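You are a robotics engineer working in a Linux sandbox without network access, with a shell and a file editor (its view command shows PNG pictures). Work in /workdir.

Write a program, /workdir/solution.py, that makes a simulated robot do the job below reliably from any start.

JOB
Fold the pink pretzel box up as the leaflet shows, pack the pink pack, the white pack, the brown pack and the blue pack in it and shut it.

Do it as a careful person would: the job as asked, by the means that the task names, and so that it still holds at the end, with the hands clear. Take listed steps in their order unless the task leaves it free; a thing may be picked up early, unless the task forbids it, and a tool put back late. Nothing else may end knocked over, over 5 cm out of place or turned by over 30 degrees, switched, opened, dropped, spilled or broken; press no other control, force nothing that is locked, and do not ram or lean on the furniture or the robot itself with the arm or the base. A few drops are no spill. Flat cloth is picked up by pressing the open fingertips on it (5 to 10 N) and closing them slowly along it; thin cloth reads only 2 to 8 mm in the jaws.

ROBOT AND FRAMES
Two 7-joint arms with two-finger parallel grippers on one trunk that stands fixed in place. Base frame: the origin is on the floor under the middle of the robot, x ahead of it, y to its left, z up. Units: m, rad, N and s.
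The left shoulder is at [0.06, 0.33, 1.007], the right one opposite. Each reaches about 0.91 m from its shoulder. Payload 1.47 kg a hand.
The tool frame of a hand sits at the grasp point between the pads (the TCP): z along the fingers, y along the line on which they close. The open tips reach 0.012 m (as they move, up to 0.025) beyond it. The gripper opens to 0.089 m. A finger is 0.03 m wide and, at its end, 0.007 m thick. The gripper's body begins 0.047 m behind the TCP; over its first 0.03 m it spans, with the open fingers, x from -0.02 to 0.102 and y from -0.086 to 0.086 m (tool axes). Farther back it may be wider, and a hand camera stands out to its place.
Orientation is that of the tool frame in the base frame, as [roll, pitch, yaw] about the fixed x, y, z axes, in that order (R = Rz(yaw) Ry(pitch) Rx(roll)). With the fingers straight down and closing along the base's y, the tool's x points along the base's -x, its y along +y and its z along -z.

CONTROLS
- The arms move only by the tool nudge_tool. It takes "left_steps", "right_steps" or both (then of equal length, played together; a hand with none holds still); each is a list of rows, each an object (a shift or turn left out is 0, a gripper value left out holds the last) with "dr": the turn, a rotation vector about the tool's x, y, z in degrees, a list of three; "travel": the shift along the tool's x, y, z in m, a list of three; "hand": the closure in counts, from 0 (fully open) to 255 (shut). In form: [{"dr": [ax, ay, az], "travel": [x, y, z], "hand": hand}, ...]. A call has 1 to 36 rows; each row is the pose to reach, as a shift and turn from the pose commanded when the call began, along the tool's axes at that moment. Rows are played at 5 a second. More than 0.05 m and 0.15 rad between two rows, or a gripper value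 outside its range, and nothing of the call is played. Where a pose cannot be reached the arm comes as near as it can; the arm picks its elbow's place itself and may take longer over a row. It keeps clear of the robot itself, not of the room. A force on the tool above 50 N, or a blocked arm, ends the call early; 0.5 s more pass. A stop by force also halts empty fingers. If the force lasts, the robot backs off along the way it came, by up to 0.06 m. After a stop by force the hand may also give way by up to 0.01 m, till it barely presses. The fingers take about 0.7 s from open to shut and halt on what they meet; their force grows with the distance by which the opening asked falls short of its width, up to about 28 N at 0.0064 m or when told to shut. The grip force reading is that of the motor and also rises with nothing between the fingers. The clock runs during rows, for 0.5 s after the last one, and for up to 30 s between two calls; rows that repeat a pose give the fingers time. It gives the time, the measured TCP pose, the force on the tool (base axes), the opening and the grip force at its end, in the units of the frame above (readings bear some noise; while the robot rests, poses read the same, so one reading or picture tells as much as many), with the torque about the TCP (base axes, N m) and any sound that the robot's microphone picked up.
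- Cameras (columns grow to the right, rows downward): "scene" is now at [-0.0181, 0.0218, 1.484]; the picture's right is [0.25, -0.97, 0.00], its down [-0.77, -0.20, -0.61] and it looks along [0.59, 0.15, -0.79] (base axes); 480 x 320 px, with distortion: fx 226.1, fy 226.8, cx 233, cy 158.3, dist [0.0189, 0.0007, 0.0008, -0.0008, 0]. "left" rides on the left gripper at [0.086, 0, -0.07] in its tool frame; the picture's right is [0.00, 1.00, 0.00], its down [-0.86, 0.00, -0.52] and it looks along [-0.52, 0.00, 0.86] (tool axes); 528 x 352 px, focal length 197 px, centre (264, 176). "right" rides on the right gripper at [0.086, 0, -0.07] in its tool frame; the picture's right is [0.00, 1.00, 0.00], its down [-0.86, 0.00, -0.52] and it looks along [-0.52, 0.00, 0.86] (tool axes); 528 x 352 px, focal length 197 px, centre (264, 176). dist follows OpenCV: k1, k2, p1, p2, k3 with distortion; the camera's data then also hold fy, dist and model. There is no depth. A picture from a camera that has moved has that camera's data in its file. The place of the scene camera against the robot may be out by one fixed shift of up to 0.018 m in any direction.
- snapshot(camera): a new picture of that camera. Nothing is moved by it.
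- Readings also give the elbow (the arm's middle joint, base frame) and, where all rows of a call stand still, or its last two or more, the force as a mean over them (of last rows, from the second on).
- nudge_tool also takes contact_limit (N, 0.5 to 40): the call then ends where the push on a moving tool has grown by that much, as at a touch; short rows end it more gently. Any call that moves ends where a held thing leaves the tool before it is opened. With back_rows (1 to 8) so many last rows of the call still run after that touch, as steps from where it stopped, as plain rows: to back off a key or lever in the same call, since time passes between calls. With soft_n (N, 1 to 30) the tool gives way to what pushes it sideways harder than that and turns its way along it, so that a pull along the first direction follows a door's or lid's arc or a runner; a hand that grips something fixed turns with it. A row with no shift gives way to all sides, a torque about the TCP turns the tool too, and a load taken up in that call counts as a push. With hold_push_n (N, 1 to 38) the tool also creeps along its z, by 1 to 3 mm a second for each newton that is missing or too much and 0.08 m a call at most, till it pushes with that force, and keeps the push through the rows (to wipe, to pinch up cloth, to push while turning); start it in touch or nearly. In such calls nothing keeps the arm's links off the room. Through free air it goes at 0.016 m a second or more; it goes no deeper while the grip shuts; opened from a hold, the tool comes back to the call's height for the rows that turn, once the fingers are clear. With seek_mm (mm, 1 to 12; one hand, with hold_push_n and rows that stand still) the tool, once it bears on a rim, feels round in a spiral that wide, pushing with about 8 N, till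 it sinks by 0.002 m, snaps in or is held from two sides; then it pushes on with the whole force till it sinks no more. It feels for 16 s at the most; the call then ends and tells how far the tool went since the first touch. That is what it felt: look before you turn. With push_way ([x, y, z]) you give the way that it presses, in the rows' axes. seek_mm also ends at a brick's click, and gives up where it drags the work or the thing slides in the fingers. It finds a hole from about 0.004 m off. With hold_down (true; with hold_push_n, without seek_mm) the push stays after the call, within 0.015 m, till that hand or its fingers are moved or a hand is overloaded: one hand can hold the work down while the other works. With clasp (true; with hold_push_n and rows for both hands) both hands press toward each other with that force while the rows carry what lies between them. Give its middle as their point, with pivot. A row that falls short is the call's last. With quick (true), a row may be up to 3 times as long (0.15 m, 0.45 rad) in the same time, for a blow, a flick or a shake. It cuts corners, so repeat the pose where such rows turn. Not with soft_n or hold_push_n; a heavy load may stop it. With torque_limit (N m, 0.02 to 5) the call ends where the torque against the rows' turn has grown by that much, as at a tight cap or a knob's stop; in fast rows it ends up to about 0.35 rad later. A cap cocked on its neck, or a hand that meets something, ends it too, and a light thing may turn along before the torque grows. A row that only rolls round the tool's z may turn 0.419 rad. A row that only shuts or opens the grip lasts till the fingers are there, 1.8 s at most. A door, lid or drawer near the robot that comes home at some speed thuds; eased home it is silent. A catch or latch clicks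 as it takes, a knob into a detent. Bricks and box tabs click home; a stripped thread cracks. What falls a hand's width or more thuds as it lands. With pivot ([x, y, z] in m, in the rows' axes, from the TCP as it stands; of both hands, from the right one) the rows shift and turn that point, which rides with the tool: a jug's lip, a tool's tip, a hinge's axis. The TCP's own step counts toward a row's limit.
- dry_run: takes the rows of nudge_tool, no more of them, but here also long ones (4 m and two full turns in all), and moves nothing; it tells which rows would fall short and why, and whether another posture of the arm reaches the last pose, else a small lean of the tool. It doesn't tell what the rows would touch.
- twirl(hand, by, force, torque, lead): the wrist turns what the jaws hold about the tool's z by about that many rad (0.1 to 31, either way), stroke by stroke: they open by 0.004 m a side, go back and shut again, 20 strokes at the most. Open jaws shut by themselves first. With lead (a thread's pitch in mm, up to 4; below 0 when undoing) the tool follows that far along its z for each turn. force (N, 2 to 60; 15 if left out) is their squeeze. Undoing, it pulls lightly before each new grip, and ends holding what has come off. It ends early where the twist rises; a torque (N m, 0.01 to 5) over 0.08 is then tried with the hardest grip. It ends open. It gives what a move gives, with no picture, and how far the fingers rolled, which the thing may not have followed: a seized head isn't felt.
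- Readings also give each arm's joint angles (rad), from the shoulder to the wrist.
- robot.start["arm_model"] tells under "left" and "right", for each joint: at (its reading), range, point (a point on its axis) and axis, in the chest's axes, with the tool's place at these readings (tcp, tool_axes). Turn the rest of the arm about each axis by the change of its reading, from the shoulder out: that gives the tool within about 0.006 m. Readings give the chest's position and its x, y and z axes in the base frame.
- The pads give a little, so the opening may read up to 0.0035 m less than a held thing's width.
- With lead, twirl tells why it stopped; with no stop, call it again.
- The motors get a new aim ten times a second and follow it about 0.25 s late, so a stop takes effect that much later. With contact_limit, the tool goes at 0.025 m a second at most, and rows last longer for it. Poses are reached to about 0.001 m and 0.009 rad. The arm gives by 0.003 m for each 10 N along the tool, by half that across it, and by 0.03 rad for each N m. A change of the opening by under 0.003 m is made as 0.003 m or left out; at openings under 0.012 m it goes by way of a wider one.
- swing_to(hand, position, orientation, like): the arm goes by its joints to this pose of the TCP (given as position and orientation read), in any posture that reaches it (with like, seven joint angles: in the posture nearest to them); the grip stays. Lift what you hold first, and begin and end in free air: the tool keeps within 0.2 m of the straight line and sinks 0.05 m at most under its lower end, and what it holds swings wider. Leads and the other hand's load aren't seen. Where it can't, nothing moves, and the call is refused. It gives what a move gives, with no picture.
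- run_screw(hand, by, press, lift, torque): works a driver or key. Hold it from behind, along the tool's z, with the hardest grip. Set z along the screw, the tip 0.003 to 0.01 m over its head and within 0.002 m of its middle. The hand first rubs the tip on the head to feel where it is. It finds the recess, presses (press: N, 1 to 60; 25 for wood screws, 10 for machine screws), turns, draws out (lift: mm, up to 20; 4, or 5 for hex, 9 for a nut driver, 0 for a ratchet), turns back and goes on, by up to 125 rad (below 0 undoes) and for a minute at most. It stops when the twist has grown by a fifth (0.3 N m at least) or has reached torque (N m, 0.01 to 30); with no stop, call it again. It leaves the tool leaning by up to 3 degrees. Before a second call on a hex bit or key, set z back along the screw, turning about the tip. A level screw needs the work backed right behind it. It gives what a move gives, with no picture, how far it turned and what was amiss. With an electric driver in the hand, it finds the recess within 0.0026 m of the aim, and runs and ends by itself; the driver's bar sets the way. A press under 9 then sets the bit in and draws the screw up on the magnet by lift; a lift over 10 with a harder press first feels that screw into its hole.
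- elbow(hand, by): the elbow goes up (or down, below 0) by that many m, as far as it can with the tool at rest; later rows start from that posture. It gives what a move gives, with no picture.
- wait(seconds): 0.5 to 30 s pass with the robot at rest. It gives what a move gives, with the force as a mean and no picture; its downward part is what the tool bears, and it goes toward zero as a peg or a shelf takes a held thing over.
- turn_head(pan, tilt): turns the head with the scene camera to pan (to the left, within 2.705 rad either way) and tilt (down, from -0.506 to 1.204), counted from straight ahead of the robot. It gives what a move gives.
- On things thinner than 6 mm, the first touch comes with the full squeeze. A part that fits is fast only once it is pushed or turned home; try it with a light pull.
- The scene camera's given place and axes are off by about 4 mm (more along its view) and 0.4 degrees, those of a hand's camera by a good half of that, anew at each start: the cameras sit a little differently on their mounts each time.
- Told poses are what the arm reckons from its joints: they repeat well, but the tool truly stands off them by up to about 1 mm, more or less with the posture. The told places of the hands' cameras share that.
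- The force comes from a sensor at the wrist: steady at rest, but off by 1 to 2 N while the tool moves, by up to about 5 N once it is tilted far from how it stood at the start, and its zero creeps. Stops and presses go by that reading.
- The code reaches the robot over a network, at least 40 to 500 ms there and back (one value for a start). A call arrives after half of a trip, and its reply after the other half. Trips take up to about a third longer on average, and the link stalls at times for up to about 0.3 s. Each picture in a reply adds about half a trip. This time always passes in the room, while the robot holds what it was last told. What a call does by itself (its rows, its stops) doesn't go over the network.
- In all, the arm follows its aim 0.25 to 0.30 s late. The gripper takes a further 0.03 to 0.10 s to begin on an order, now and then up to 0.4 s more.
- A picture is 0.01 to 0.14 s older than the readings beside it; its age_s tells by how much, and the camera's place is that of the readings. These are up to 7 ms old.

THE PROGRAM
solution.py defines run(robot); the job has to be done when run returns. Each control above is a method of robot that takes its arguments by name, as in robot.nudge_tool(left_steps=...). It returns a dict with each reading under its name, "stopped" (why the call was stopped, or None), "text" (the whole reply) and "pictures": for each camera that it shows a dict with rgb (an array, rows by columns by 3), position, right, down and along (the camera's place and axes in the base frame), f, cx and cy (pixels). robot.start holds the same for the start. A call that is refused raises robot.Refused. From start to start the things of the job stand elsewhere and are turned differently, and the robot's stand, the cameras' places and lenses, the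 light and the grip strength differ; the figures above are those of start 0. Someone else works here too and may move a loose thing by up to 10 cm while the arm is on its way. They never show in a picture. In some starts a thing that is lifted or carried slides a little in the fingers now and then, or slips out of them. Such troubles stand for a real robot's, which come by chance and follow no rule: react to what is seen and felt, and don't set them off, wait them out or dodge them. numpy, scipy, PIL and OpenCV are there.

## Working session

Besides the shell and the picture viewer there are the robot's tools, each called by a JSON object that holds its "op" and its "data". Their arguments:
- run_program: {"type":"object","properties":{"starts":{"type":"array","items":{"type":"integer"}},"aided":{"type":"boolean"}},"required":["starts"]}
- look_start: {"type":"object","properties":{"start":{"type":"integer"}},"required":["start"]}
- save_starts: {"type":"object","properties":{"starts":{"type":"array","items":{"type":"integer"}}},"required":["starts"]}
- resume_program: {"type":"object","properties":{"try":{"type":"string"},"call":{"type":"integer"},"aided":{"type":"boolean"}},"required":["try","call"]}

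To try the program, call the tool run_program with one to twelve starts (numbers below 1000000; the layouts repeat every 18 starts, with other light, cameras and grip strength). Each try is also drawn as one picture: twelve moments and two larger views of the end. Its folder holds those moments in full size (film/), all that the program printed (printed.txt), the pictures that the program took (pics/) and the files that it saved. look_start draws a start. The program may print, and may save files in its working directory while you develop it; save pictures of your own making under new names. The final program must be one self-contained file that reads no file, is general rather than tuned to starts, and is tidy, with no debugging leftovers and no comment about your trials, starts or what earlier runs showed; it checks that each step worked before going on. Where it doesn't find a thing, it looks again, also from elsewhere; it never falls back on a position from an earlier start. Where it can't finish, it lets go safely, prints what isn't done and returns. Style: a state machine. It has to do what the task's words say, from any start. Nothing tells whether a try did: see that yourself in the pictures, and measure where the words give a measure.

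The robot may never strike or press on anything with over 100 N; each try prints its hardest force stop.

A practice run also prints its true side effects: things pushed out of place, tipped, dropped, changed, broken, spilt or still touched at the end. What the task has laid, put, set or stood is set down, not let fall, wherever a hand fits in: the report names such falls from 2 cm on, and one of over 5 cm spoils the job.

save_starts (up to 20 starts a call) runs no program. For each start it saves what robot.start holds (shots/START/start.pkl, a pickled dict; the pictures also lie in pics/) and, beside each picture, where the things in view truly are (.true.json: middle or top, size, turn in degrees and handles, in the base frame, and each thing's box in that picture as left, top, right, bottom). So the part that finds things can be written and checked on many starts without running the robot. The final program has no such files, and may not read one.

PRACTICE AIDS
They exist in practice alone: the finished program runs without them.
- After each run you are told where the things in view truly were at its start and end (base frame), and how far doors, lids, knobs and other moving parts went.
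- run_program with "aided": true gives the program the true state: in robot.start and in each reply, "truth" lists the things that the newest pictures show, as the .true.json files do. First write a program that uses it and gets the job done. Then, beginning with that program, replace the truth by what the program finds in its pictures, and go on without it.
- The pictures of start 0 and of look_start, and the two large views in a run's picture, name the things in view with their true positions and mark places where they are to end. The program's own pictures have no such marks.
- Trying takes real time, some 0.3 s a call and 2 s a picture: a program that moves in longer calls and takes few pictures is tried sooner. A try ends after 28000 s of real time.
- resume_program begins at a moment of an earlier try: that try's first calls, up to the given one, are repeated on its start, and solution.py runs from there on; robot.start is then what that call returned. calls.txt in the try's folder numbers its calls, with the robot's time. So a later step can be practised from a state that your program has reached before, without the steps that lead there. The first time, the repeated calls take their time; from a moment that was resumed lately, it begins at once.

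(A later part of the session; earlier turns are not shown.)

```bash
cd /workdir && cat dev/eyes.py
```

```text
# ---------------------------------------------------------------- the box

def mirrored(half):
    return half + [(-u, v) for u, v in reversed(half)]


def blank_panels():
    """name: (parent, a point of the hinge, the way the panel runs from it, outline), on the flat blank.

    u runs from the near side to the far side and v from the front wall to the lid.
    """
    panels = {
        'floor': (None, (0, 0), (0, 1), mirrored([(SIDE, -WALL), (SIDE, WALL)])),
        'front wall': ('floor', (0, -WALL), (0, -1), mirrored([(83, -WALL), (83, -141.1)])),
        'wall top': ('front wall', (0, -141.1), (0, -1), mirrored([(81, -141.1), (81, -145.8)])),
        'inner wall': ('wall top', (0, -145.8), (0, -1), mirrored([(81, -145.8), (78.5, -196.8), (63, -196.8),
                                                                  (60, -199.3), (31, -199.3), (28, -196.8)])),
        'back wall': ('floor', (0, WALL), (0, 1), mirrored([(83, WALL), (83, LID)])),
        'lid': ('back wall', (0, LID), (0, 1), mirrored([(WING, LID), (WING, FLAP)])),
        'flap': ('lid', (0, FLAP), (0, 1), mirrored([(74.5, FLAP), (64.5, 353.5)]))}
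    for side, s in SIDES.items():
        panels[side + ' side'] = ('floor', (s * SIDE, 0), (s, 0),
                                  [(s * SIDE, -EAR), (s * 137.1, -EAR), (s * 137.1, EAR), (s * SIDE, EAR)])
        for end, e in ENDS.items():
            ear = [(85, EAR), (135.6, EAR), (135.6, 124), (126, 143.5), (85, 143.5)]
            panels[f'{side} {end} ear'] = (side + ' side', (0, e * EAR), (0, e), [(s * u, e * v) for u, v in ear])
        wing = [(WING, 146.5), (91, 150), (103, 160), (114, 175), (126, 197.5), (126, 285), (WING, 303)]
        panels[side + ' wing'] = ('lid', (s * WING, 0), (s, 0), [(s * u, v) for u, v in wing])
    return panels


PANELS = blank_panels()


class Box(Frame):
    """The box as it is believed to be: the middle of its floor, and the angle of every fold."""

    def __init__(self, x, y, yaw, angles=None):
        super().__init__(x, y, yaw)
        self.angles = {**dict.fromkeys(PANELS, 0.0), **(angles or {})}
        self.agreement = 0.0     # the share of its outline that the pictures it was fitted to bear out

    @property
    def lid_is_up(self):
        return self.angles['back wall'] + self.angles['lid'] > 45

    def at(self, place):
        return Box(place.x, place.y, place.yaw, self.angles)

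    def folded(self, angles):
        return Box(self.x, self.y, self.yaw, {**self.angles, **angles})

    def faces(self, eye=np.zeros(3)):
        """name: (corners of the panel's face that is seen from `eye`, {fold that carries it: (axis, pivot)})."""
        placed, faces = {None: (self.axes, self.origin + Z * CARD / 2, {})}, {}
        for name, (parent, hinge, way, outline) in PANELS.items():
            R, t, folds = placed[parent]
            pivot, axis = np.array([*hinge, 0.0]), np.array([way[1], -way[0], 0.0])
            folds = {**folds, name: (R @ axis, t + R @ pivot)}
            R = R @ turn(axis, self.angles[name])
            t = folds[name][1] - R @ pivot
            face = math.copysign(CARD / 2, (eye - t) @ R[:, 2])
            placed[name], faces[name] = (R, t, folds), (np.array([(u, v, face) for u, v in outline]) @ R.T + t, folds)
        return faces


# ---------------------------------------------------------------- pictures

def ramp(values, low, high):
    return np.clip((values - low) / (high - low), 0, 1)


def sample(image, pixels, outside=0.0):
    pixels = np.asarray(pixels, np.float32)
    return cv2.remap(image, pixels[..., 0], pixels[..., 1], cv2.INTER_LINEAR, borderValue=(outside,) * 3)


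def table_grid(xs, ys, z):
    return np.stack(np.broadcast_arrays(np.asarray(xs, float)[:, None], np.asarray(ys, float), TABLE + z), -1)


def filled(shape, polygons):
    mask = np.zeros(shape, np.float32)
    for polygon in polygons:
        cv2.fillPoly(mask, [np.round(np.clip(polygon, -4000, 4000) * 16).astype(np.int32)], 1.0, shift=4)
    return mask


class Sight:
    """A picture of a hand camera. `mount` is that camera's error: a shift in mm and a turn in degrees."""

    def __init__(self, picture, mount):
        rgb, self.f = np.asarray(picture['rgb'], np.float32), picture['f']
        self.centre = np.array([picture['cx'], picture['cy']]) - 0.5
        if 'dist' in picture:
            lens = lambda fy: np.array([[self.f, 0, self.centre[0]], [0, fy, self.centre[1]], [0, 0, 1]])
            rgb = cv2.undistort(rgb, lens(picture['fy']), np.array(picture['dist']), None, lens(self.f))
        self.told_eye = np.array(picture['position']) * 1000
        self.told_axes = np.array([picture[axis] for axis in ('right', 'down', 'along')]).T
        self.mount, self.shape = mount, rgb.shape[:2]
        self.rose = rgb @ np.float32([1, -2, 1])
        self.logs = np.log(cv2.GaussianBlur(rgb, (0, 0), 0.6) + 8)
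        self.contrast = np.sqrt(sum(cv2.Sobel(self.logs, -1, *order) ** 2 for order in ((1, 0), (0, 1))).mean(2)) / 8
        light, red, blue = self.logs[..., 1], *(self.logs[..., i] - self.logs[..., 1] for i in (0, 2))
        woody = (red > 0.03) & (blue < -0.2) & (light > 4)
        wood = [np.median(part[woody]) for part in (light, red, blue)] if woody.sum() > 3000 else (5.0, 0.19, -0.34)
        self.tint = np.dstack([light - wood[0], red - wood[1], blue - wood[2]]).astype(np.float32)
        _, red, blue = cv2.split(self.tint)
        self.pink = ramp(red + blue, 0.30, 0.40) * ramp(red, -0.04, 0.02) * ramp(light, 3.7, 4.0)
        self.wood = ramp(blue, 0.21, 0.13) * ramp(red, -0.18, -0.12) * ramp(light, 3.6, 3.9)
        self.card_odds = 1.3 * self.pink - 0.7 * self.wood - 0.3

    @property
    def eye(self):
        return self.told_eye + self.told_axes @ self.mount[:3]

    @property
    def axes(self):
        return self.told_axes @ turn(self.mount[3:], 1)

    def project(self, points):
        local = (points - self.eye) @ self.axes
        return self.f * local[..., :2] / np.maximum(local[..., 2:], 5.0) + self.centre

    def plan(self, image, grid, outside=0.0):
        return sample(image, self.project(grid), outside)

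    def silhouette(self, box):
        return filled(self.shape, [self.project(corners) for corners, _ in box.faces(self.eye).values()])


# ---------------------------------------------------------------- finding the box

BLOOM = 0.45                     # pixels by which the card looks larger than it is
MOUNT_PLAY = [0.7, 0.7, 0.8, 0.08, 0.08, 0.08]                   # kept small, as the marks of one picture err together


def search_box(box, sights):
    """The place on the whole table at which the box covers the most pink and the least wood."""
    cell, half = 6.0, 64
    xs, ys = np.arange(100, 1000, cell), np.arange(-600, 900, cell)
    best = (-np.inf, box)
    plans = [sight.plan(sight.card_odds, table_grid(xs, ys, 0)) for sight in sights]
    for yaw in np.arange(-90, 90, 4.0):
        guess, score = box.at(Frame(box.x, box.y, yaw)), 0
        for sight, plan in zip(sights, plans):
            rays = [corners - sight.eye for corners, _ in guess.faces().values()]
            shadows = [sight.eye + ray * (TABLE - sight.eye[2]) / np.minimum(ray[:, 2:], -20) for ray in rays]
            kernel = filled((2 * half + 1,) * 2, [(s - guess.origin)[:, 1::-1] / cell + half for s in shadows])
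            score = score + cv2.filter2D(plan, -1, kernel, borderType=cv2.BORDER_CONSTANT)
        i, j = np.unravel_index(np.argmax(score), score.shape)
        best = max(best, (score[i, j], box.at(Frame(xs[i], ys[j], yaw))), key=lambda pair: pair[0])
    return best[1]


def outline_marks(box, sight, reach):
    """Points of the box's silhouette, and how far out, in pixels, the picture shows its edge at each.

    Gives the points, their outward normals, those offsets, the folds that carry each point and the
    number of points at which the picture plainly disagrees. Panels seen edge-on show no pink and are left out.
    """
    points, ways, carriers, edge_on = [], [], [], []
    for corners, folds in box.faces(sight.eye).values():
        normal, view = np.cross(*(corners[1:3] - corners[0])), sight.eye - corners.mean(0)
        if abs(normal @ view) < 0.2 * np.linalg.norm(normal) * np.linalg.norm(view):
            edge_on.append(sight.project(corners))
        for start, end in zip(corners, np.roll(corners, -1, 0)):
            count = int(np.linalg.norm(end - start) / 7)
            points += [start + (end - start) * (k + 1) / (count + 1) for k in range(count)]
            ways += [(end - start) / np.linalg.norm(end - start)] * count
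            carriers += [folds] * count
    points = np.array(points)
    pixels = sight.project(points)
    normals = (sight.project(points + ways) - pixels)[:, ::-1] * (1, -1)
    normals /= np.linalg.norm(normals, axis=1, keepdims=True) + 1e-9
    across = lambda image, steps: sample(image, pixels[:, None] + normals[:, None] * np.array(steps)[:, None])
    covered = across(sight.silhouette(box), (-4, -2, 2, 4)) @ (1, 1, -1, -1)
    normals *= np.sign(covered)[:, None]
    usable = (np.abs(covered) > 1.7) & np.all((pixels > 6) & (pixels < np.array(sight.shape[::-1]) - 7), axis=1)
    usable &= across(filled(sight.shape, edge_on), (-4, -2, 0, 2)).sum(1) < 0.1
    steps = np.arange(-reach - 3, reach + 3.1, 0.5)
    drop = cv2.filter2D(across(sight.rose, steps), -1, np.float32([[1, 2, 2, 1.5, 0, -1.5, -2, -2, -1]]) / 6.5)
    pink, wood = across(sight.pink, steps), across(sight.wood, steps)
    peak = 6 + np.argmax((drop * np.roll(pink, 5, 1) * (1 - np.roll(pink, -5, 1)))[:, 6:-6], axis=1)
    rows = np.arange(len(points))
    near = peak[:, None] + np.arange(-3, 4)
    weights = np.maximum(drop[rows[:, None], near] - 0.6 * drop[rows, peak, None], 1e-6)
    offsets = (steps[near] * weights).sum(1) / weights.sum(1) - BLOOM
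    found = usable & (drop[rows, peak] > 15) & (pink[rows, peak - 5] > 0.5) & (pink[rows, peak + 5] < 0.5)
    wrong = usable & ~found & ((wood[:, :4].mean(1) > 0.5) | (pink[:, -4:].mean(1) > 0.5))
    return points[found], normals[found], offsets[found], [carriers[i] for i in rows[found]], wrong.sum()


def fit_box(box, sights, loose=(), doubt=20.0, mounts=()):
    """Fit the box's place, known to about `doubt`, and its `loose` folds to the edges in the pictures.

    The cameras' `mounts`, if given, are fitted as well. Gives None if the pictures don't agree.
    """
    spread = np.array([doubt, doubt, doubt / 3] + [8] * len(loose) + MOUNT_PLAY * len(mounts))
    state = prior = np.concatenate([[box.x, box.y, box.yaw], [box.angles[name] for name in loose], *mounts])
    for reach in (14, 9, 5, 3, 3):
        slopes, offsets, wrong = [], [], 0
        for sight in sights:
            points, normals, offset, carriers, disagree = outline_marks(box, sight, reach)
            if len(points) < 3:
                continue
            spin = lambda axis, pivot, p=points: np.cross(axis, p - pivot) * math.pi / 180
            motions = [X + 0 * points, Y + 0 * points, spin(Z, box.origin)]
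            for name in loose:
                carried = np.array([name in folds for folds in carriers])
                motions.append(spin(*carriers[carried.argmax()][name]) * carried[:, None] if carried.any() else 0 * points)
            for mount in mounts:
                own = sight.axes.T * (mount is sight.mount)
                motions += [0 * points - axis for axis in own] + [-spin(axis, sight.eye) for axis in own]
            slopes.append(((sight.project(points + motions) - sight.project(points)) * normals).sum(-1).T)
            offsets.append(offset)
            wrong += disagree
        if not slopes:
            return None
        slopes, offsets = np.vstack(slopes), np.concatenate(offsets)
        change = np.zeros(len(state))
        for scale in (reach, reach / 2, reach / 4, 0.8):
            weighted = slopes.T / (1 + ((offsets - slopes @ change) / scale) ** 2)
            change = np.linalg.solve(weighted @ slopes + np.diag(spread ** -2.0),
                                     weighted @ offsets + (prior - state) / spread ** 2)
        state = state + change
        box = Box(*state[:3], {**box.angles, **dict(zip(loose, state[3:]))})
        for mount, values in zip(mounts, state[3 + len(loose):].reshape(-1, 6)):
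            mount[:] = values
    agree = np.sum(np.abs(offsets - slopes @ change) < 1.5)
    box.agreement = agree / (len(offsets) + wrong + 8)
    return box if box.agreement >= 0.66 and agree >= 20 else None


def read_folds(box, sights, *names):
    """The box with these folds at the angles whose silhouette suits the pictures best."""
    def score(option):
        fit = sum(np.vdot(sight.silhouette(option), sight.card_odds) for sight in sights)
        return fit - sum(abs(option.angles[name] - box.angles[name]) for name in names)
    choices = product(np.arange(0.0, 101, 2 + 2 * len(names)), repeat=len(names))
    return max((box.folded(dict(zip(names, angles))) for angles in choices), key=score)


# ---------------------------------------------------------------- finding the table

CELL = 5.0
MAP_X, MAP_Y = np.arange(200, 950, CELL), np.arange(-850, 850, CELL)


def on_map(polygons):
    return filled((len(MAP_X), len(MAP_Y)), [(p[:, 1::-1] - (MAP_Y[0], MAP_X[0])) / CELL for p in polygons]) > 0


def share_under(marked, yaw, half_length, half_width):
    """For every place on the map, the share of marked cells under a rectangle that lies there."""
    outline = rectangle(Frame(0, 0, yaw), (-half_length, half_length), (-half_width, half_width))
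    kernel = filled((49, 49), [outline[:, 1::-1] / CELL + 24])
    return cv2.filter2D(marked.astype(np.float32), -1, kernel / kernel.sum())


def rectangle(frame, us, vs):
    return frame.world([(us[0], vs[0], 0), (us[1], vs[0], 0), (us[1], vs[1], 0), (us[0], vs[1], 0)])


def footprint(pack, margin):
    return rectangle(pack, *[(-size / 2 - margin, size / 2 + margin) for size in PACK[:2]])


class Table:
    """The wooden top: its front edge (x), its left end (y) and a map of where it is bare."""

    def __init__(self, sights):
        wood = lambda xs, ys: np.max([sight.plan(sight.wood, table_grid(xs, ys, 0)) for sight in sights], axis=0)
        xs = np.arange(180.0, 620)
        self.edge = self.steepest(xs, wood(xs, np.arange(-400, 400, 4)).mean(1), 'front edge')
        ys = np.arange(900.0, 200, -1)
        self.left_end = self.steepest(ys, wood(self.edge + np.arange(10, 320, 4), ys).mean(0), 'left end')
        self.bare = wood(MAP_X, MAP_Y) > 0.4

    @staticmethod
    def steepest(places, profile, what):
        rise = np.convolve(profile, np.r_[np.ones(6), 0, -np.ones(6)] / 6, 'valid')
        require(rise.max() > 0.15, f"the table's {what} was not found")
        return float(places[6 + rise.argmax()])


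# ---------------------------------------------------------------- finding the packs

BANDS = {'pink': (-0.05, 0.23, 0.38), 'white': (0.33, -0.15, 0.25),          # against the wood: log brightness,
         'brown': (-0.80, 0.06, 0.23), 'blue': (0.10, -0.51, 0.48)}          # log red/green and log blue/green
# A pack's top face: its width, its height and the doubt that it earns. The pack lies flat, tilted, on another, on edge.
TOPS = (PACK[1], PACK[2], 0.0), (PACK[1], 33.0, 0.1), (PACK[1], 43.0, 0.17), (PACK[2], PACK[1], 0.2)
LIKELY, CERTAIN = 0.85, 1.15     # scores of something that looks like a pack


def pack_kernels(yaw, cell, width):
    """Weights over the top of a pack at this heading: for edges that run across it, and for edges of any kind."""
    reach = np.arange(-int(52 / cell), int(52 / cell) + 1) * cell
    along, across, _ = np.abs(np.moveaxis((table_grid(reach, reach, 0) - Z * TABLE) @ turn(Z, yaw), -1, 0))
    out, between_sides = np.maximum(along - PACK[0] / 2, across - width / 2), ramp(width / 2 - across, 1, 4)
    bell = lambda distance, blur: np.exp(-0.5 * (distance / max(blur, cell / 2)) ** 2)
    sides, ends, band_edges, band, contents, around = (np.float32(k / k.sum()) for k in (
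        bell(across - width / 2, 1.2) * ramp(along, 37, 34), bell(along - PACK[0] / 2, 1.2) * between_sides,
        bell(along - 5, 1.0) * between_sides, ramp(along, 2.8, 1.8) * between_sides,
        ramp(out, -4, -8) * ramp(along, 7, 10), bell(out - 7, 3)))
    return 0.4 * ends + 0.7 * band_edges - 0.8 * sides, 0.9 * contents - 0.5 * band - 0.4 * around


def pack_scores(sight, xs, ys, yaws, top):
    """How well a pack with that top suits the picture, for every heading and every place on the grid."""
    grid = table_grid(xs, ys, top[1])
    colours, contrast = sight.plan(sight.logs, grid), sight.plan(sight.contrast, grid)
    slope = cv2.Sobel(colours, -1, 0, 1) + 1j * cv2.Sobel(colours, -1, 1, 0)
    grain = np.tanh(contrast / 0.03) * (slope ** 2).sum(2) / ((abs(slope) ** 2).sum(2) + 1e-6)
    for yaw in yaws:
        plans = np.float32((grain * np.exp(-2j * math.radians(yaw))).real), np.tanh(contrast / 0.05)
        yield sum(cv2.filter2D(plan, -1, kernel, borderType=cv2.BORDER_CONSTANT)
                  for plan, kernel in zip(plans, pack_kernels(yaw, xs[1] - xs[0], top[0]))) - top[2]


def spot_packs(sight, xs, ys, yaws, tops=TOPS[:1]):
    """Everything on that grid that looks like a pack, best first: (score, colour, place, top)."""
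    scores = np.array([list(pack_scores(sight, xs, ys, yaws, top)) for top in tops])
    best, spots = scores.max((0, 1)), []
    while best.max() > LIKELY:
        i, j = np.unravel_index(best.argmax(), best.shape)
        kind, k = np.unravel_index(scores[..., i, j].argmax(), scores.shape[:2])
        place, (width, height, _) = Frame(xs[i], ys[j], yaws[k]), tops[kind]
        band = place.world([[(0, share * width, height) for share in np.linspace(-0.4, 0.4, 11)]])
        tint = np.median(sight.plan(sight.tint, band)[0], axis=0)
        spots += [(float(best[i, j]), name, place, tops[kind]) for name, colour in BANDS.items()
                  if np.linalg.norm((tint - colour) * (0.25, 1, 1)) < 0.15]
        best[np.hypot(xs[:, None] - xs[i], ys - ys[j]) < 42] = 0
    return spots


def find_packs(sights, table):
    """colour: (score, place), for the packs that these pictures show on the table."""
    xs, ys = np.arange(table.edge - 30, table.edge + 520, 2.5), np.arange(-800, table.left_end, 2.5)
    spots = [spot for sight in sights for spot in spot_packs(sight, xs, ys, np.arange(0.0, 180, 10))]
    return {name: (score, place) for score, name, place, _ in sorted(spots, key=lambda spot: spot[0])}


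def refine_pack(sight, name, place):
    """The exact place of the pack of that colour, which was last seen at `place`; None if it is not in view."""
    def best_spot(around, reach, cell, yaws, tops):
        steps = np.arange(-reach - 40, reach + 41, cell)
        spots = spot_packs(sight, around.x + steps, around.y + steps, around.yaw + yaws, tops)
        return next((spot[2:] for spot in spots if spot[1] == name), (None, None))
    rough, top = best_spot(place, 130, 2.0, np.arange(-90.0, 90, 10), TOPS)
    return rough and (best_spot(rough, 12, 1.0, np.arange(-8.0, 9, 2), [top])[0] or rough)
```

```bash
cd /workdir && cat dev/skills.py
```

```text
# ---------------------------------------------------------------- holding and moving the box

def settle_on(arm, newtons):
    """Press down, and go on pressing while the other hand works."""
    for push in (newtons / 2, newtons):
        arm.press(push, -Z)
        arm.move(arm.shifted(arm.force * (0.7, 0.7, 0) * newtons / push))
    arm.press(newtons, -Z, rows=4, hold_down=True)


class Hold:
    """A way of pinning the box: which hand presses where, how it stands, how hard it presses and what that folds."""

    def __init__(self, hand, point, axes, width, newtons, folds=()):
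        self.hand, self.point, self.axes, self.width, self.newtons = hand, np.array(point), axes, width, newtons
        self.folds = dict(folds)

    def over(self, box, height):
        return box.pose(self.point + Z * height, self.axes, self.width)

    def apply(self, arm, box):
        arm.move(self.over(box, max(70 - self.point[2], 22)))
        arm.tare()
        arm.lower(self.over(box, 6))
        settle_on(arm, self.newtons)
        require(-15 < arm.height - self.point[2] < 6, f'the {self.hand} hand did not come down on the card')


class Backstop(Hold):
    """The finger tips only stand against a wall, so that the box cannot slide that way."""

    def apply(self, arm, box):
        aside = box.child(0, -7, 0)
        arm.move(self.over(aside, 30))
        arm.tare()
        arm.lower(self.over(aside, 0), self.over(box, 0))


FLOOR_FRONT = Hold('right', (0, -45, 3), grip_axes(0, 270, 35), 0, 28)
FLOOR_BACK = Hold('left', (0, 45, 3), grip_axes(0, 90, 30), 0, 28)
BACK_EARS = Hold('left', (0, 88, 53), grip_axes(90), OPEN, 16, {'far side': 91, 'near side': 91})
FLOOR_MIDDLE = Hold('right', (40, -10, 1), grip_axes(0, 290, 8), 0, 30)
LID_FLAT = Hold('right', (0, 185, 3), grip_axes(0, 270, 25), 0, 25)
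FRONT_STOP = Backstop('right', (0, -102, 38), grip_axes(270, 270, 25), OPEN, 0)


def drag(rig, box, goal):
    """Slide the open blank under the tips of both hands, which go a little further since they slip."""
    def at(arm, place, z):
        if arm is rig.left:
            return place.world((0, back, z)), grip_axes(0), 0.0
        return place.world((0, front, z)), grip_axes(10, 190, lean), 0.0
    front, back = (-170, 200) if box.angles['front wall'] < 10 else (0, 250)
    for lean in (0, 15, 30):
        if all(rig.right.reaches(at(rig.right, place, z)) for place in (box, goal) for z in (0, 110)):
            break
    arms = (rig.left, rig.right)
    for arm in arms:
        arm.travel(at(arm, box, 25))
        arm.tare()
        arm.lower(at(arm, box, 6 + PAD * abs(arm.aim_axes[2, 0])))
    for arm in arms:
        arm.press(8, -Z, hold_down=True)
    way = max(8, *(np.linalg.norm(at(arm, goal, 0)[0] - at(arm, box, 0)[0]) for arm in arms))
    last = 0.55 if lean else 1.15 + 5 / way                      # a leaning wrist must stay away from the trunk
    places = [box.toward(goal, share) for share in np.linspace(0, last, min(36, 4 + int(way / 10)))]
    rig.move_both(*[[at(arm, place, arm.aim[2] - TABLE) for place in places] for arm in arms], hold_push_n=8)
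    for arm in arms:
        arm.withdraw()


def at_front_wall(box, z, width):
    return box.pose((0, -EAR, z), grip_axes(0), width)


def grip_front_wall(arm, box):
    arm.travel(at_front_wall(box, 70, 34))
    arm.tare()
    arm.lower(at_front_wall(box, 25, 34))
    arm.move(at_front_wall(box, 25, 0), at_front_wall(box, 25, 0), close=12)
    require(2.5 < arm.opening < 9, 'the front wall is not in the fingers')


def slide_by_front_wall(arm, box, goal):
    arm.move(*[at_front_wall(box.toward(goal, share), 26, 0) for share in np.linspace(0, 1, 5)],
             at_front_wall(goal, 24.5, 0), step=10, spin=2.5)


def release_front_wall(arm):
    arm.move(arm.shifted(width=30), close=10)
    arm.move(arm.raised(110))


# ---------------------------------------------------------------- folding
# A `hinge` is a frame on a crease with x along the flat panel; r is the distance out from that crease.

NOD = 15.0                       # keeps the left wrist clear of its shoulder at the lid's near corner


def outer_pad(hinge, camera, r, z, lean, width=OPEN, nod=0.0):
    """The pose that has the end of the outer finger's pad at r, z. `nod` tips the wrist towards the camera's side."""
    axes = grip_axes(camera, 0, lean) @ turn(Y, -nod)
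    return hinge.pose(np.array([r, 0, z]) - turn(Y, lean) @ X * width / 2, axes, width)


def against_panel(length, degrees):
    """Where the end of an upright finger stands (r, z) when it holds a panel at that angle."""
    cos, sin = polar(1, degrees)
    if degrees <= 90:
        overlap = np.interp(degrees, (0, 30, 50, 70, 90), (0, 0, 2, 7, 14))
        return np.array([length * cos + CARD / 2 * sin, length * sin - overlap])
    return np.array([(length - 14) * cos + CARD / 2 * sin, (length - 14) * sin + CARD / 2 * (1 - cos)])


def fold_panel(arm, hinge, camera, length, last, overhang=False, narrow=OPEN):
    """Carry a flat panel's edge up on a finger pad, and push the panel over to `last`, since card springs back."""
    lean = 6 if overhang else 4
    at = lambda r, z: outer_pad(hinge, camera, r, z, lean, np.interp(r, (-20, 15), (narrow, OPEN)))
    arm.travel(at(length + 7, 18))
    arm.tare()
    if overhang:
        arm.lower(at(length + 7, -4), at(length + 3, -4))
    else:
        arm.move(at(length + 5, 6), at(length + 4, 2), step=6)
        arm.press(3.5, -Z)
    arm.press(6, hinge.axes @ -X, rows=10)
    off_edge = lambda point: (point - at(length, 0)[0]) @ hinge.axes
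    if not overhang and off_edge(arm.tip)[0] > -8:
        arm.press(14, -Z)
    offset = np.array([max(off_edge(arm.aim)[0], -10), off_edge(arm.tip)[2]])
    arm.move(*[at(*against_panel(length, a) + offset * np.interp(a, (45, 100), (1, 0)))
               for a in np.r_[0:40:4.5, 44:last:8, last]])
    arm.move(*[at(*against_panel(length, a)) for a in np.arange(last, 85, -15)], at(14, length - 5), at(16, length + 25))
    arm.resync()


def fold_ear(arm, box, side, end):
    """Sweep an ear round its crease into the box."""
    def at(degrees, lift=0.0):
        along, inward = polar(42, degrees)
        u = 92 - inward + np.interp(degrees, (40, 85), (PAD, -PAD))
        z = np.interp(degrees, (20, 90, 150), (12, 30, 22))
        return box.pose((SIDES[side] * u, ENDS[end] * (EAR + along + 13), z + lift), grip_axes(0))
    arm.travel(at(-45, 60), height=90)
    arm.move(at(-45), step=15)
    arm.move(*[at(a) for a in np.linspace(-25, 168, 22)], step=12)
    arm.move(at(135), at(120, 65), step=15)


def straighten_side(arm, box, side):
    """Push a side that has sagged outward upright again."""
    at = lambda u, z: box.pose((SIDES[side] * (u + PAD), -50, z), grip_axes(0))
    arm.travel(at(124, 85), height=90)
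    arm.move(at(124, 36), step=20)
    arm.move(at(86, 36), at(104, 40), step=10)
    arm.move(at(108, 90))


def scoop(arm, hinge, camera, length, last, nod=0.0):
    """Get a finger pad under a row of panels where it overhangs the table, and swing the row up."""
    pad = lambda r, z, lean=20.0: outer_pad(hinge, camera, r, z, lean, nod=nod * lean / 20)
    arm.travel(pad(length + 10, 22))
    arm.tare()
    arm.lower(pad(length + 8, -10))
    arm.strained = True
    arm.move(pad(length - 3.5, -10), step=6)
    arm.move(*[pad(*polar(length - np.interp(a, (0, 40, 90), (4, 12, 17)), a), np.interp(a, (40, 90), (20, 0)))
               for a in np.r_[0:last:10, last]], step=12)


def front_hinge(box, u=0.0):
    return box.child(u, -WALL, -90)


def raise_front_wall(arm, box):
    hinge = front_hinge(box, -64)
    scoop(arm, hinge, 90, 112, 102)
    arm.move(outer_pad(hinge, 90, 10, 95, 0), outer_pad(hinge, 90, 45, 88, 0), outer_pad(hinge, 90, 100, 80, 0),
             outer_pad(hinge, 90, 110, 130, 0), step=15)
    arm.resync()


def straddle(hinge, wall, inner, along, lean, width=None):
    """The inner finger's tip on the inner wall and the outer one's on the front wall, which stand at these angles."""
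    tip = polar(54, wall) + polar(4.7, wall + min(inner - wall - 12, 90)) + polar(along, inner)
    tip += polar(CARD / 2, inner - 90) + (0, CARD / 2)
    normal, across = polar(1, wall - 90), polar(1, -lean)
    if width is None:
        width = (CARD / 2 - (tip - (0, CARD / 2)) @ normal) / (across @ normal)
    return outer_pad(hinge, 90, *(tip + across * width), lean, width)


def roll_inner_wall(arm, box):
    """Roll the inner wall over the front ears, and keep it pinched against the front wall."""
    hinge = front_hinge(box, 54)
    at = lambda r, z, lean, width: outer_pad(hinge, 90, r, z, lean, width)
    if box.angles['inner wall'] < 30:
        arm.travel(at(122, 45, 45, 0))
        arm.move(at(75, 45, 45, 0), step=12)
        start = [straddle(hinge, 40, 85, 32, 45, 0), straddle(hinge, 65, 115, 32, 45, 30)]
    else:                        # it is creased already and leans in by itself
        arm.travel(at(80, 55, 45, 68))
        start = [at(44, 26, 45, 68), at(24, 39, 45, 60)]
    arm.move(*start, *[straddle(hinge, *state) for state in (
        (83, 140, 32, 45, 46), (89, 165, 33, 43), (90, 190, 35, 36), (90, 215, 36, 25), (90, 240, 36, 12),
        (90, 250, 36, 8), (90, 260, 36, 3), (90, 270, 36, 0))], step=8, close=6)
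    pinch = hinge.pose((-2.4, 0, 18), grip_axes(90))
    arm.move(pinch, pinch)
    require(2.5 < arm.opening < 9, 'the inner wall did not come down against the front wall')


def press_tabs(arm, pincher, box):
    """Press on the top of the pinched wall, ever harder, until both tabs have clicked home."""
    over = lambda v, z: box.pose((-68, v, z), grip_axes(65, 185, 16))
    with suppress(Setback):
        arm.rig.call('elbow', hand=pincher.hand, by=0.1)
    arm.move(over(25, 100))
    arm.move(over(-EAR, 74), step=20)
    arm.tare()
    arm.lower(over(-EAR, 62))
    arm.press(10, -Z)
    arm.press(20, -Z, hold_down=True)
    pincher.move(pincher.shifted(width=16), close=16)
    for newtons in (20, 29, 38):
        if arm.rig.clicks < 2:
            arm.press(newtons, -Z)
    arm.withdraw(80)
    arm.move(over(25, 100))


def tuck_ear(arm, box, side):
    """Push a back ear flat against its side, so that it springs back no further than square."""
    def at(degrees, z=24.0):
        along, across = polar(45, degrees)
        return box.pose((SIDES[side] * (85 - across / 2), 86.5 + along + PAD, z), grip_axes(90), across + 9)
    arm.travel(at(60, 85), height=85)
    arm.move(at(60), step=15)
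    arm.move(*[at(a) for a in range(70, 181, 10)], step=10, close=8)
    arm.move(*[at(a) for a in (160, 130, 100, 80)], at(80, 85), step=15, close=15)


def raise_back_wall(arm, box):
    """Scoop the lid up, pull the back wall upright by it, and lay the lid back for its wings to be folded."""
    hinge = box.child(-60, LID, 90)
    grip = lambda point, width=0.0: hinge.pose((point[0], 0, point[1]), grip_axes(-90), width)
    along_lid = lambda wall, lid, length: polar(54, wall) - (54, 0) + polar(length, lid)
    scoop(arm, hinge, -90, 212, 90, NOD)
    arm.move(outer_pad(hinge, -90, CARD / 2, 190, 0, 8), close=20)
    arm.move(grip((0, 190)), grip((0, 190)))
    arm.tare()
    arm.move(*[grip(along_lid(a, np.interp(a, (45, 90), (90, 104)), 178)) for a in range(20, 91, 10)], step=10)
    pull = hinge.axes @ turn(Y, -104) @ X
    arm.press(6, pull, rows=12)
    upright = arm.force @ pull < -3
    arm.move(*[grip(along_lid(wall, lid, 167) + (0, 17)) for wall, lid in
               ((75, 100), (55, 90), (35, 75), (20, 60), (10, 45), (5, 30), (2, 20))], step=14)
    arm.move(arm.shifted(width=50), close=12)
    arm.resync()
    arm.move(arm.raised(185), step=15)
    require(upright, 'the back wall did not come up')


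def behind_box(box, u, v, z, lean=35.0):
    return box.pose((u, v, z), grip_axes(0, 90, lean) @ turn(Y, NOD * u / 72))


def behind_lid(box, u, wall, lid, along, lean):
    """Shut finger tips on the lid's outside, so far along it, with the back wall and the lid at these angles."""
    off = CARD + 4.7 * abs(math.sin(math.radians(wall + lid + lean)))
    return behind_box(box, u, *(WALL, 0) + polar(54, wall) + polar(along, wall + lid) + polar(off, wall + lid - 90), lean)


def stand_lid_up(arm, box):
    """Lift the lid by its overhanging corner, unless it is up already, and bring the fingers down behind its crease."""
    if box.lid_is_up:
        arm.travel(behind_box(box, 0, 280, 70, 40))
    else:
        arm.travel(behind_box(box, -72, FLAP + 30, 22, 40))
        arm.tare()
        arm.lower(behind_box(box, -72, FLAP + 24, -14, 40))
        arm.move(behind_box(box, -72, FLAP + 3, -14, 40), step=8)
        arm.move(*[behind_lid(box, *state, 40) for state in
                   ((-72, 0, 10, 160), (-68, 5, 25, 152), (-60, 15, 45, 148), (-30, 25, 65, 140))], step=12)
    arm.move(behind_lid(box, 0, 45, 42, 18, 40), step=12)
    arm.tare()


def tip_lid(arm, box, *states):
    """Ease the lid forward. Pushed near its crease, it stands the back wall up first, and its wings clear the ears."""
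    for state in states:
        arm.move(behind_lid(box, 0, *state), step=7)
        require(np.linalg.norm(arm.force) < 8, 'the lid caught on something')


def before_box(box, v, z, lean=18.0):
    return box.pose((0, v, z), grip_axes(270, 270, lean), OPEN)


def steer_flap(arm, box):
    """Push the flap in over the front wall, and stay there as its guide."""
    arm.move(before_box(box, -110, 42, 25), before_box(box, -116, 58), before_box(box, -90, 59), step=8)


def press_lid_home(arm, box):
    arm.move(behind_lid(box, 0, 90, 87, 90, 0), step=6)
    arm.tare()
    arm.press(8, -Z, rows=12)
    shut = arm.height < 58
    arm.withdraw()
    require(shut, 'the lid did not go down')


# ---------------------------------------------------------------- handling the packs
# A pack's frame has x along its length; the fingers close across it.

GRIP_HEIGHT, SPREAD, SQUEEZED = 10.0, PACK[1] + 12, PACK[1] - 3
LOW, HIGH = 28.0, 66.0           # lifts that clear the other packs and the tray, and the box's walls


class Grip:
    """How a pack is held: the wrist's lean, how far behind the pack's middle the fingers are, and how high up."""

    def __init__(self, lean=0.0, behind=0.0):
        self.lean, self.behind = lean, behind
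        self.height = GRIP_HEIGHT + 5 * math.sin(math.radians(lean))

    def pose(self, place, lift, width=SQUEEZED):
        return place.pose((-self.behind, 0, self.height + lift), grip_axes(0, 180, self.lean), width)

    def suits(self, arm, place):
        return all(arm.reaches(self.pose(place, lift)) for lift in (0, 100))


FAR_TOUCH = Grip(42, 5)          # for a finger tip on a pack at the end of the arm's reach


def over_pack(arm, place, grip, height):
    """A pose from which the camera looks nearly straight down on that pack, so that a tilted one is not misplaced."""
    poses = [place.pose((-behind, 0, height), grip_axes(0, 180, max(lean, grip.lean)), SPREAD)
             for behind, lean in ((20, 22), (35, 10), (35, 0), (0, 0))]
    return next(filter(arm.reaches, poses), poses[-1])


def take_pack(arm, place, grip):
    """Go down round the pack as far as the fingers get, and grip it. Gives False if that did not work."""
    arm.move(grip.pose(place, 52, SPREAD))
    arm.tare()
    arm.move(grip.pose(place, 0, SPREAD), step=6, contact_limit=4)
    if arm.height < 2 * PACK[2] - 3:
        grip.height = arm.aim[2] - TABLE
        arm.move(arm.shifted(width=SQUEEZED), arm.shifted(width=SQUEEZED), close=8)
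        arm.carrying = arm.blocked and arm.opening < SPREAD - 4
    if not arm.carrying:
        arm.move(arm.shifted(width=SPREAD), (*arm.raised(70)[:2], SPREAD), step=20)
    return arm.carrying


def draw_pack(arm, place, goal, grip):
    """Draw a pack aside by pressing on its top; one that stands on edge falls flat."""
    arm.move(grip.pose(place, 60, 0), close=35)
    arm.tare()
    arm.move(grip.pose(place, 5, 0), step=6, contact_limit=2)
    arm.press(3, -Z)
    arm.move(arm.shifted(goal.origin - place.origin), step=5, hold_push_n=3, push_way=(-Z @ arm.aim_axes).tolist())
    arm.withdraw(70)


def carry_pack(arm, place, grip, lift):
    arm.move(arm.raised(grip.height + lift), step=20)
    arm.glide(grip.pose(place, lift))


def set_pack_down(arm, place, grip, floor=0.0):
    arm.tare()
    arm.move(Grip(grip.lean, grip.behind).pose(place, floor + 2), step=8, contact_limit=5)
    require(arm.height < grip.height + floor + 12, 'the pack came down on something')
    arm.carrying, width = False, arm.opening + 6
    arm.move(arm.shifted(width=width), arm.shifted(width=width), arm.shifted(Z * 55, width), step=14)


def push_pack(arm, place, by):
    """Push a pack that lies in the box sideways, to its left or (below 0) its right."""
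    side = math.copysign(1, by)
    at = lambda y, z, width=0.0: place.pose((0, y, z), grip_axes(0), width)
    arm.move(at(-side * 46, 65), at(-side * 46, 30), step=15)
    arm.lower(at(-side * 46, 9))
    arm.move(at(by - side * 39.5, 9), at(by - side * 46, 9), step=6)
    arm.move(arm.raised(65), step=20)
```

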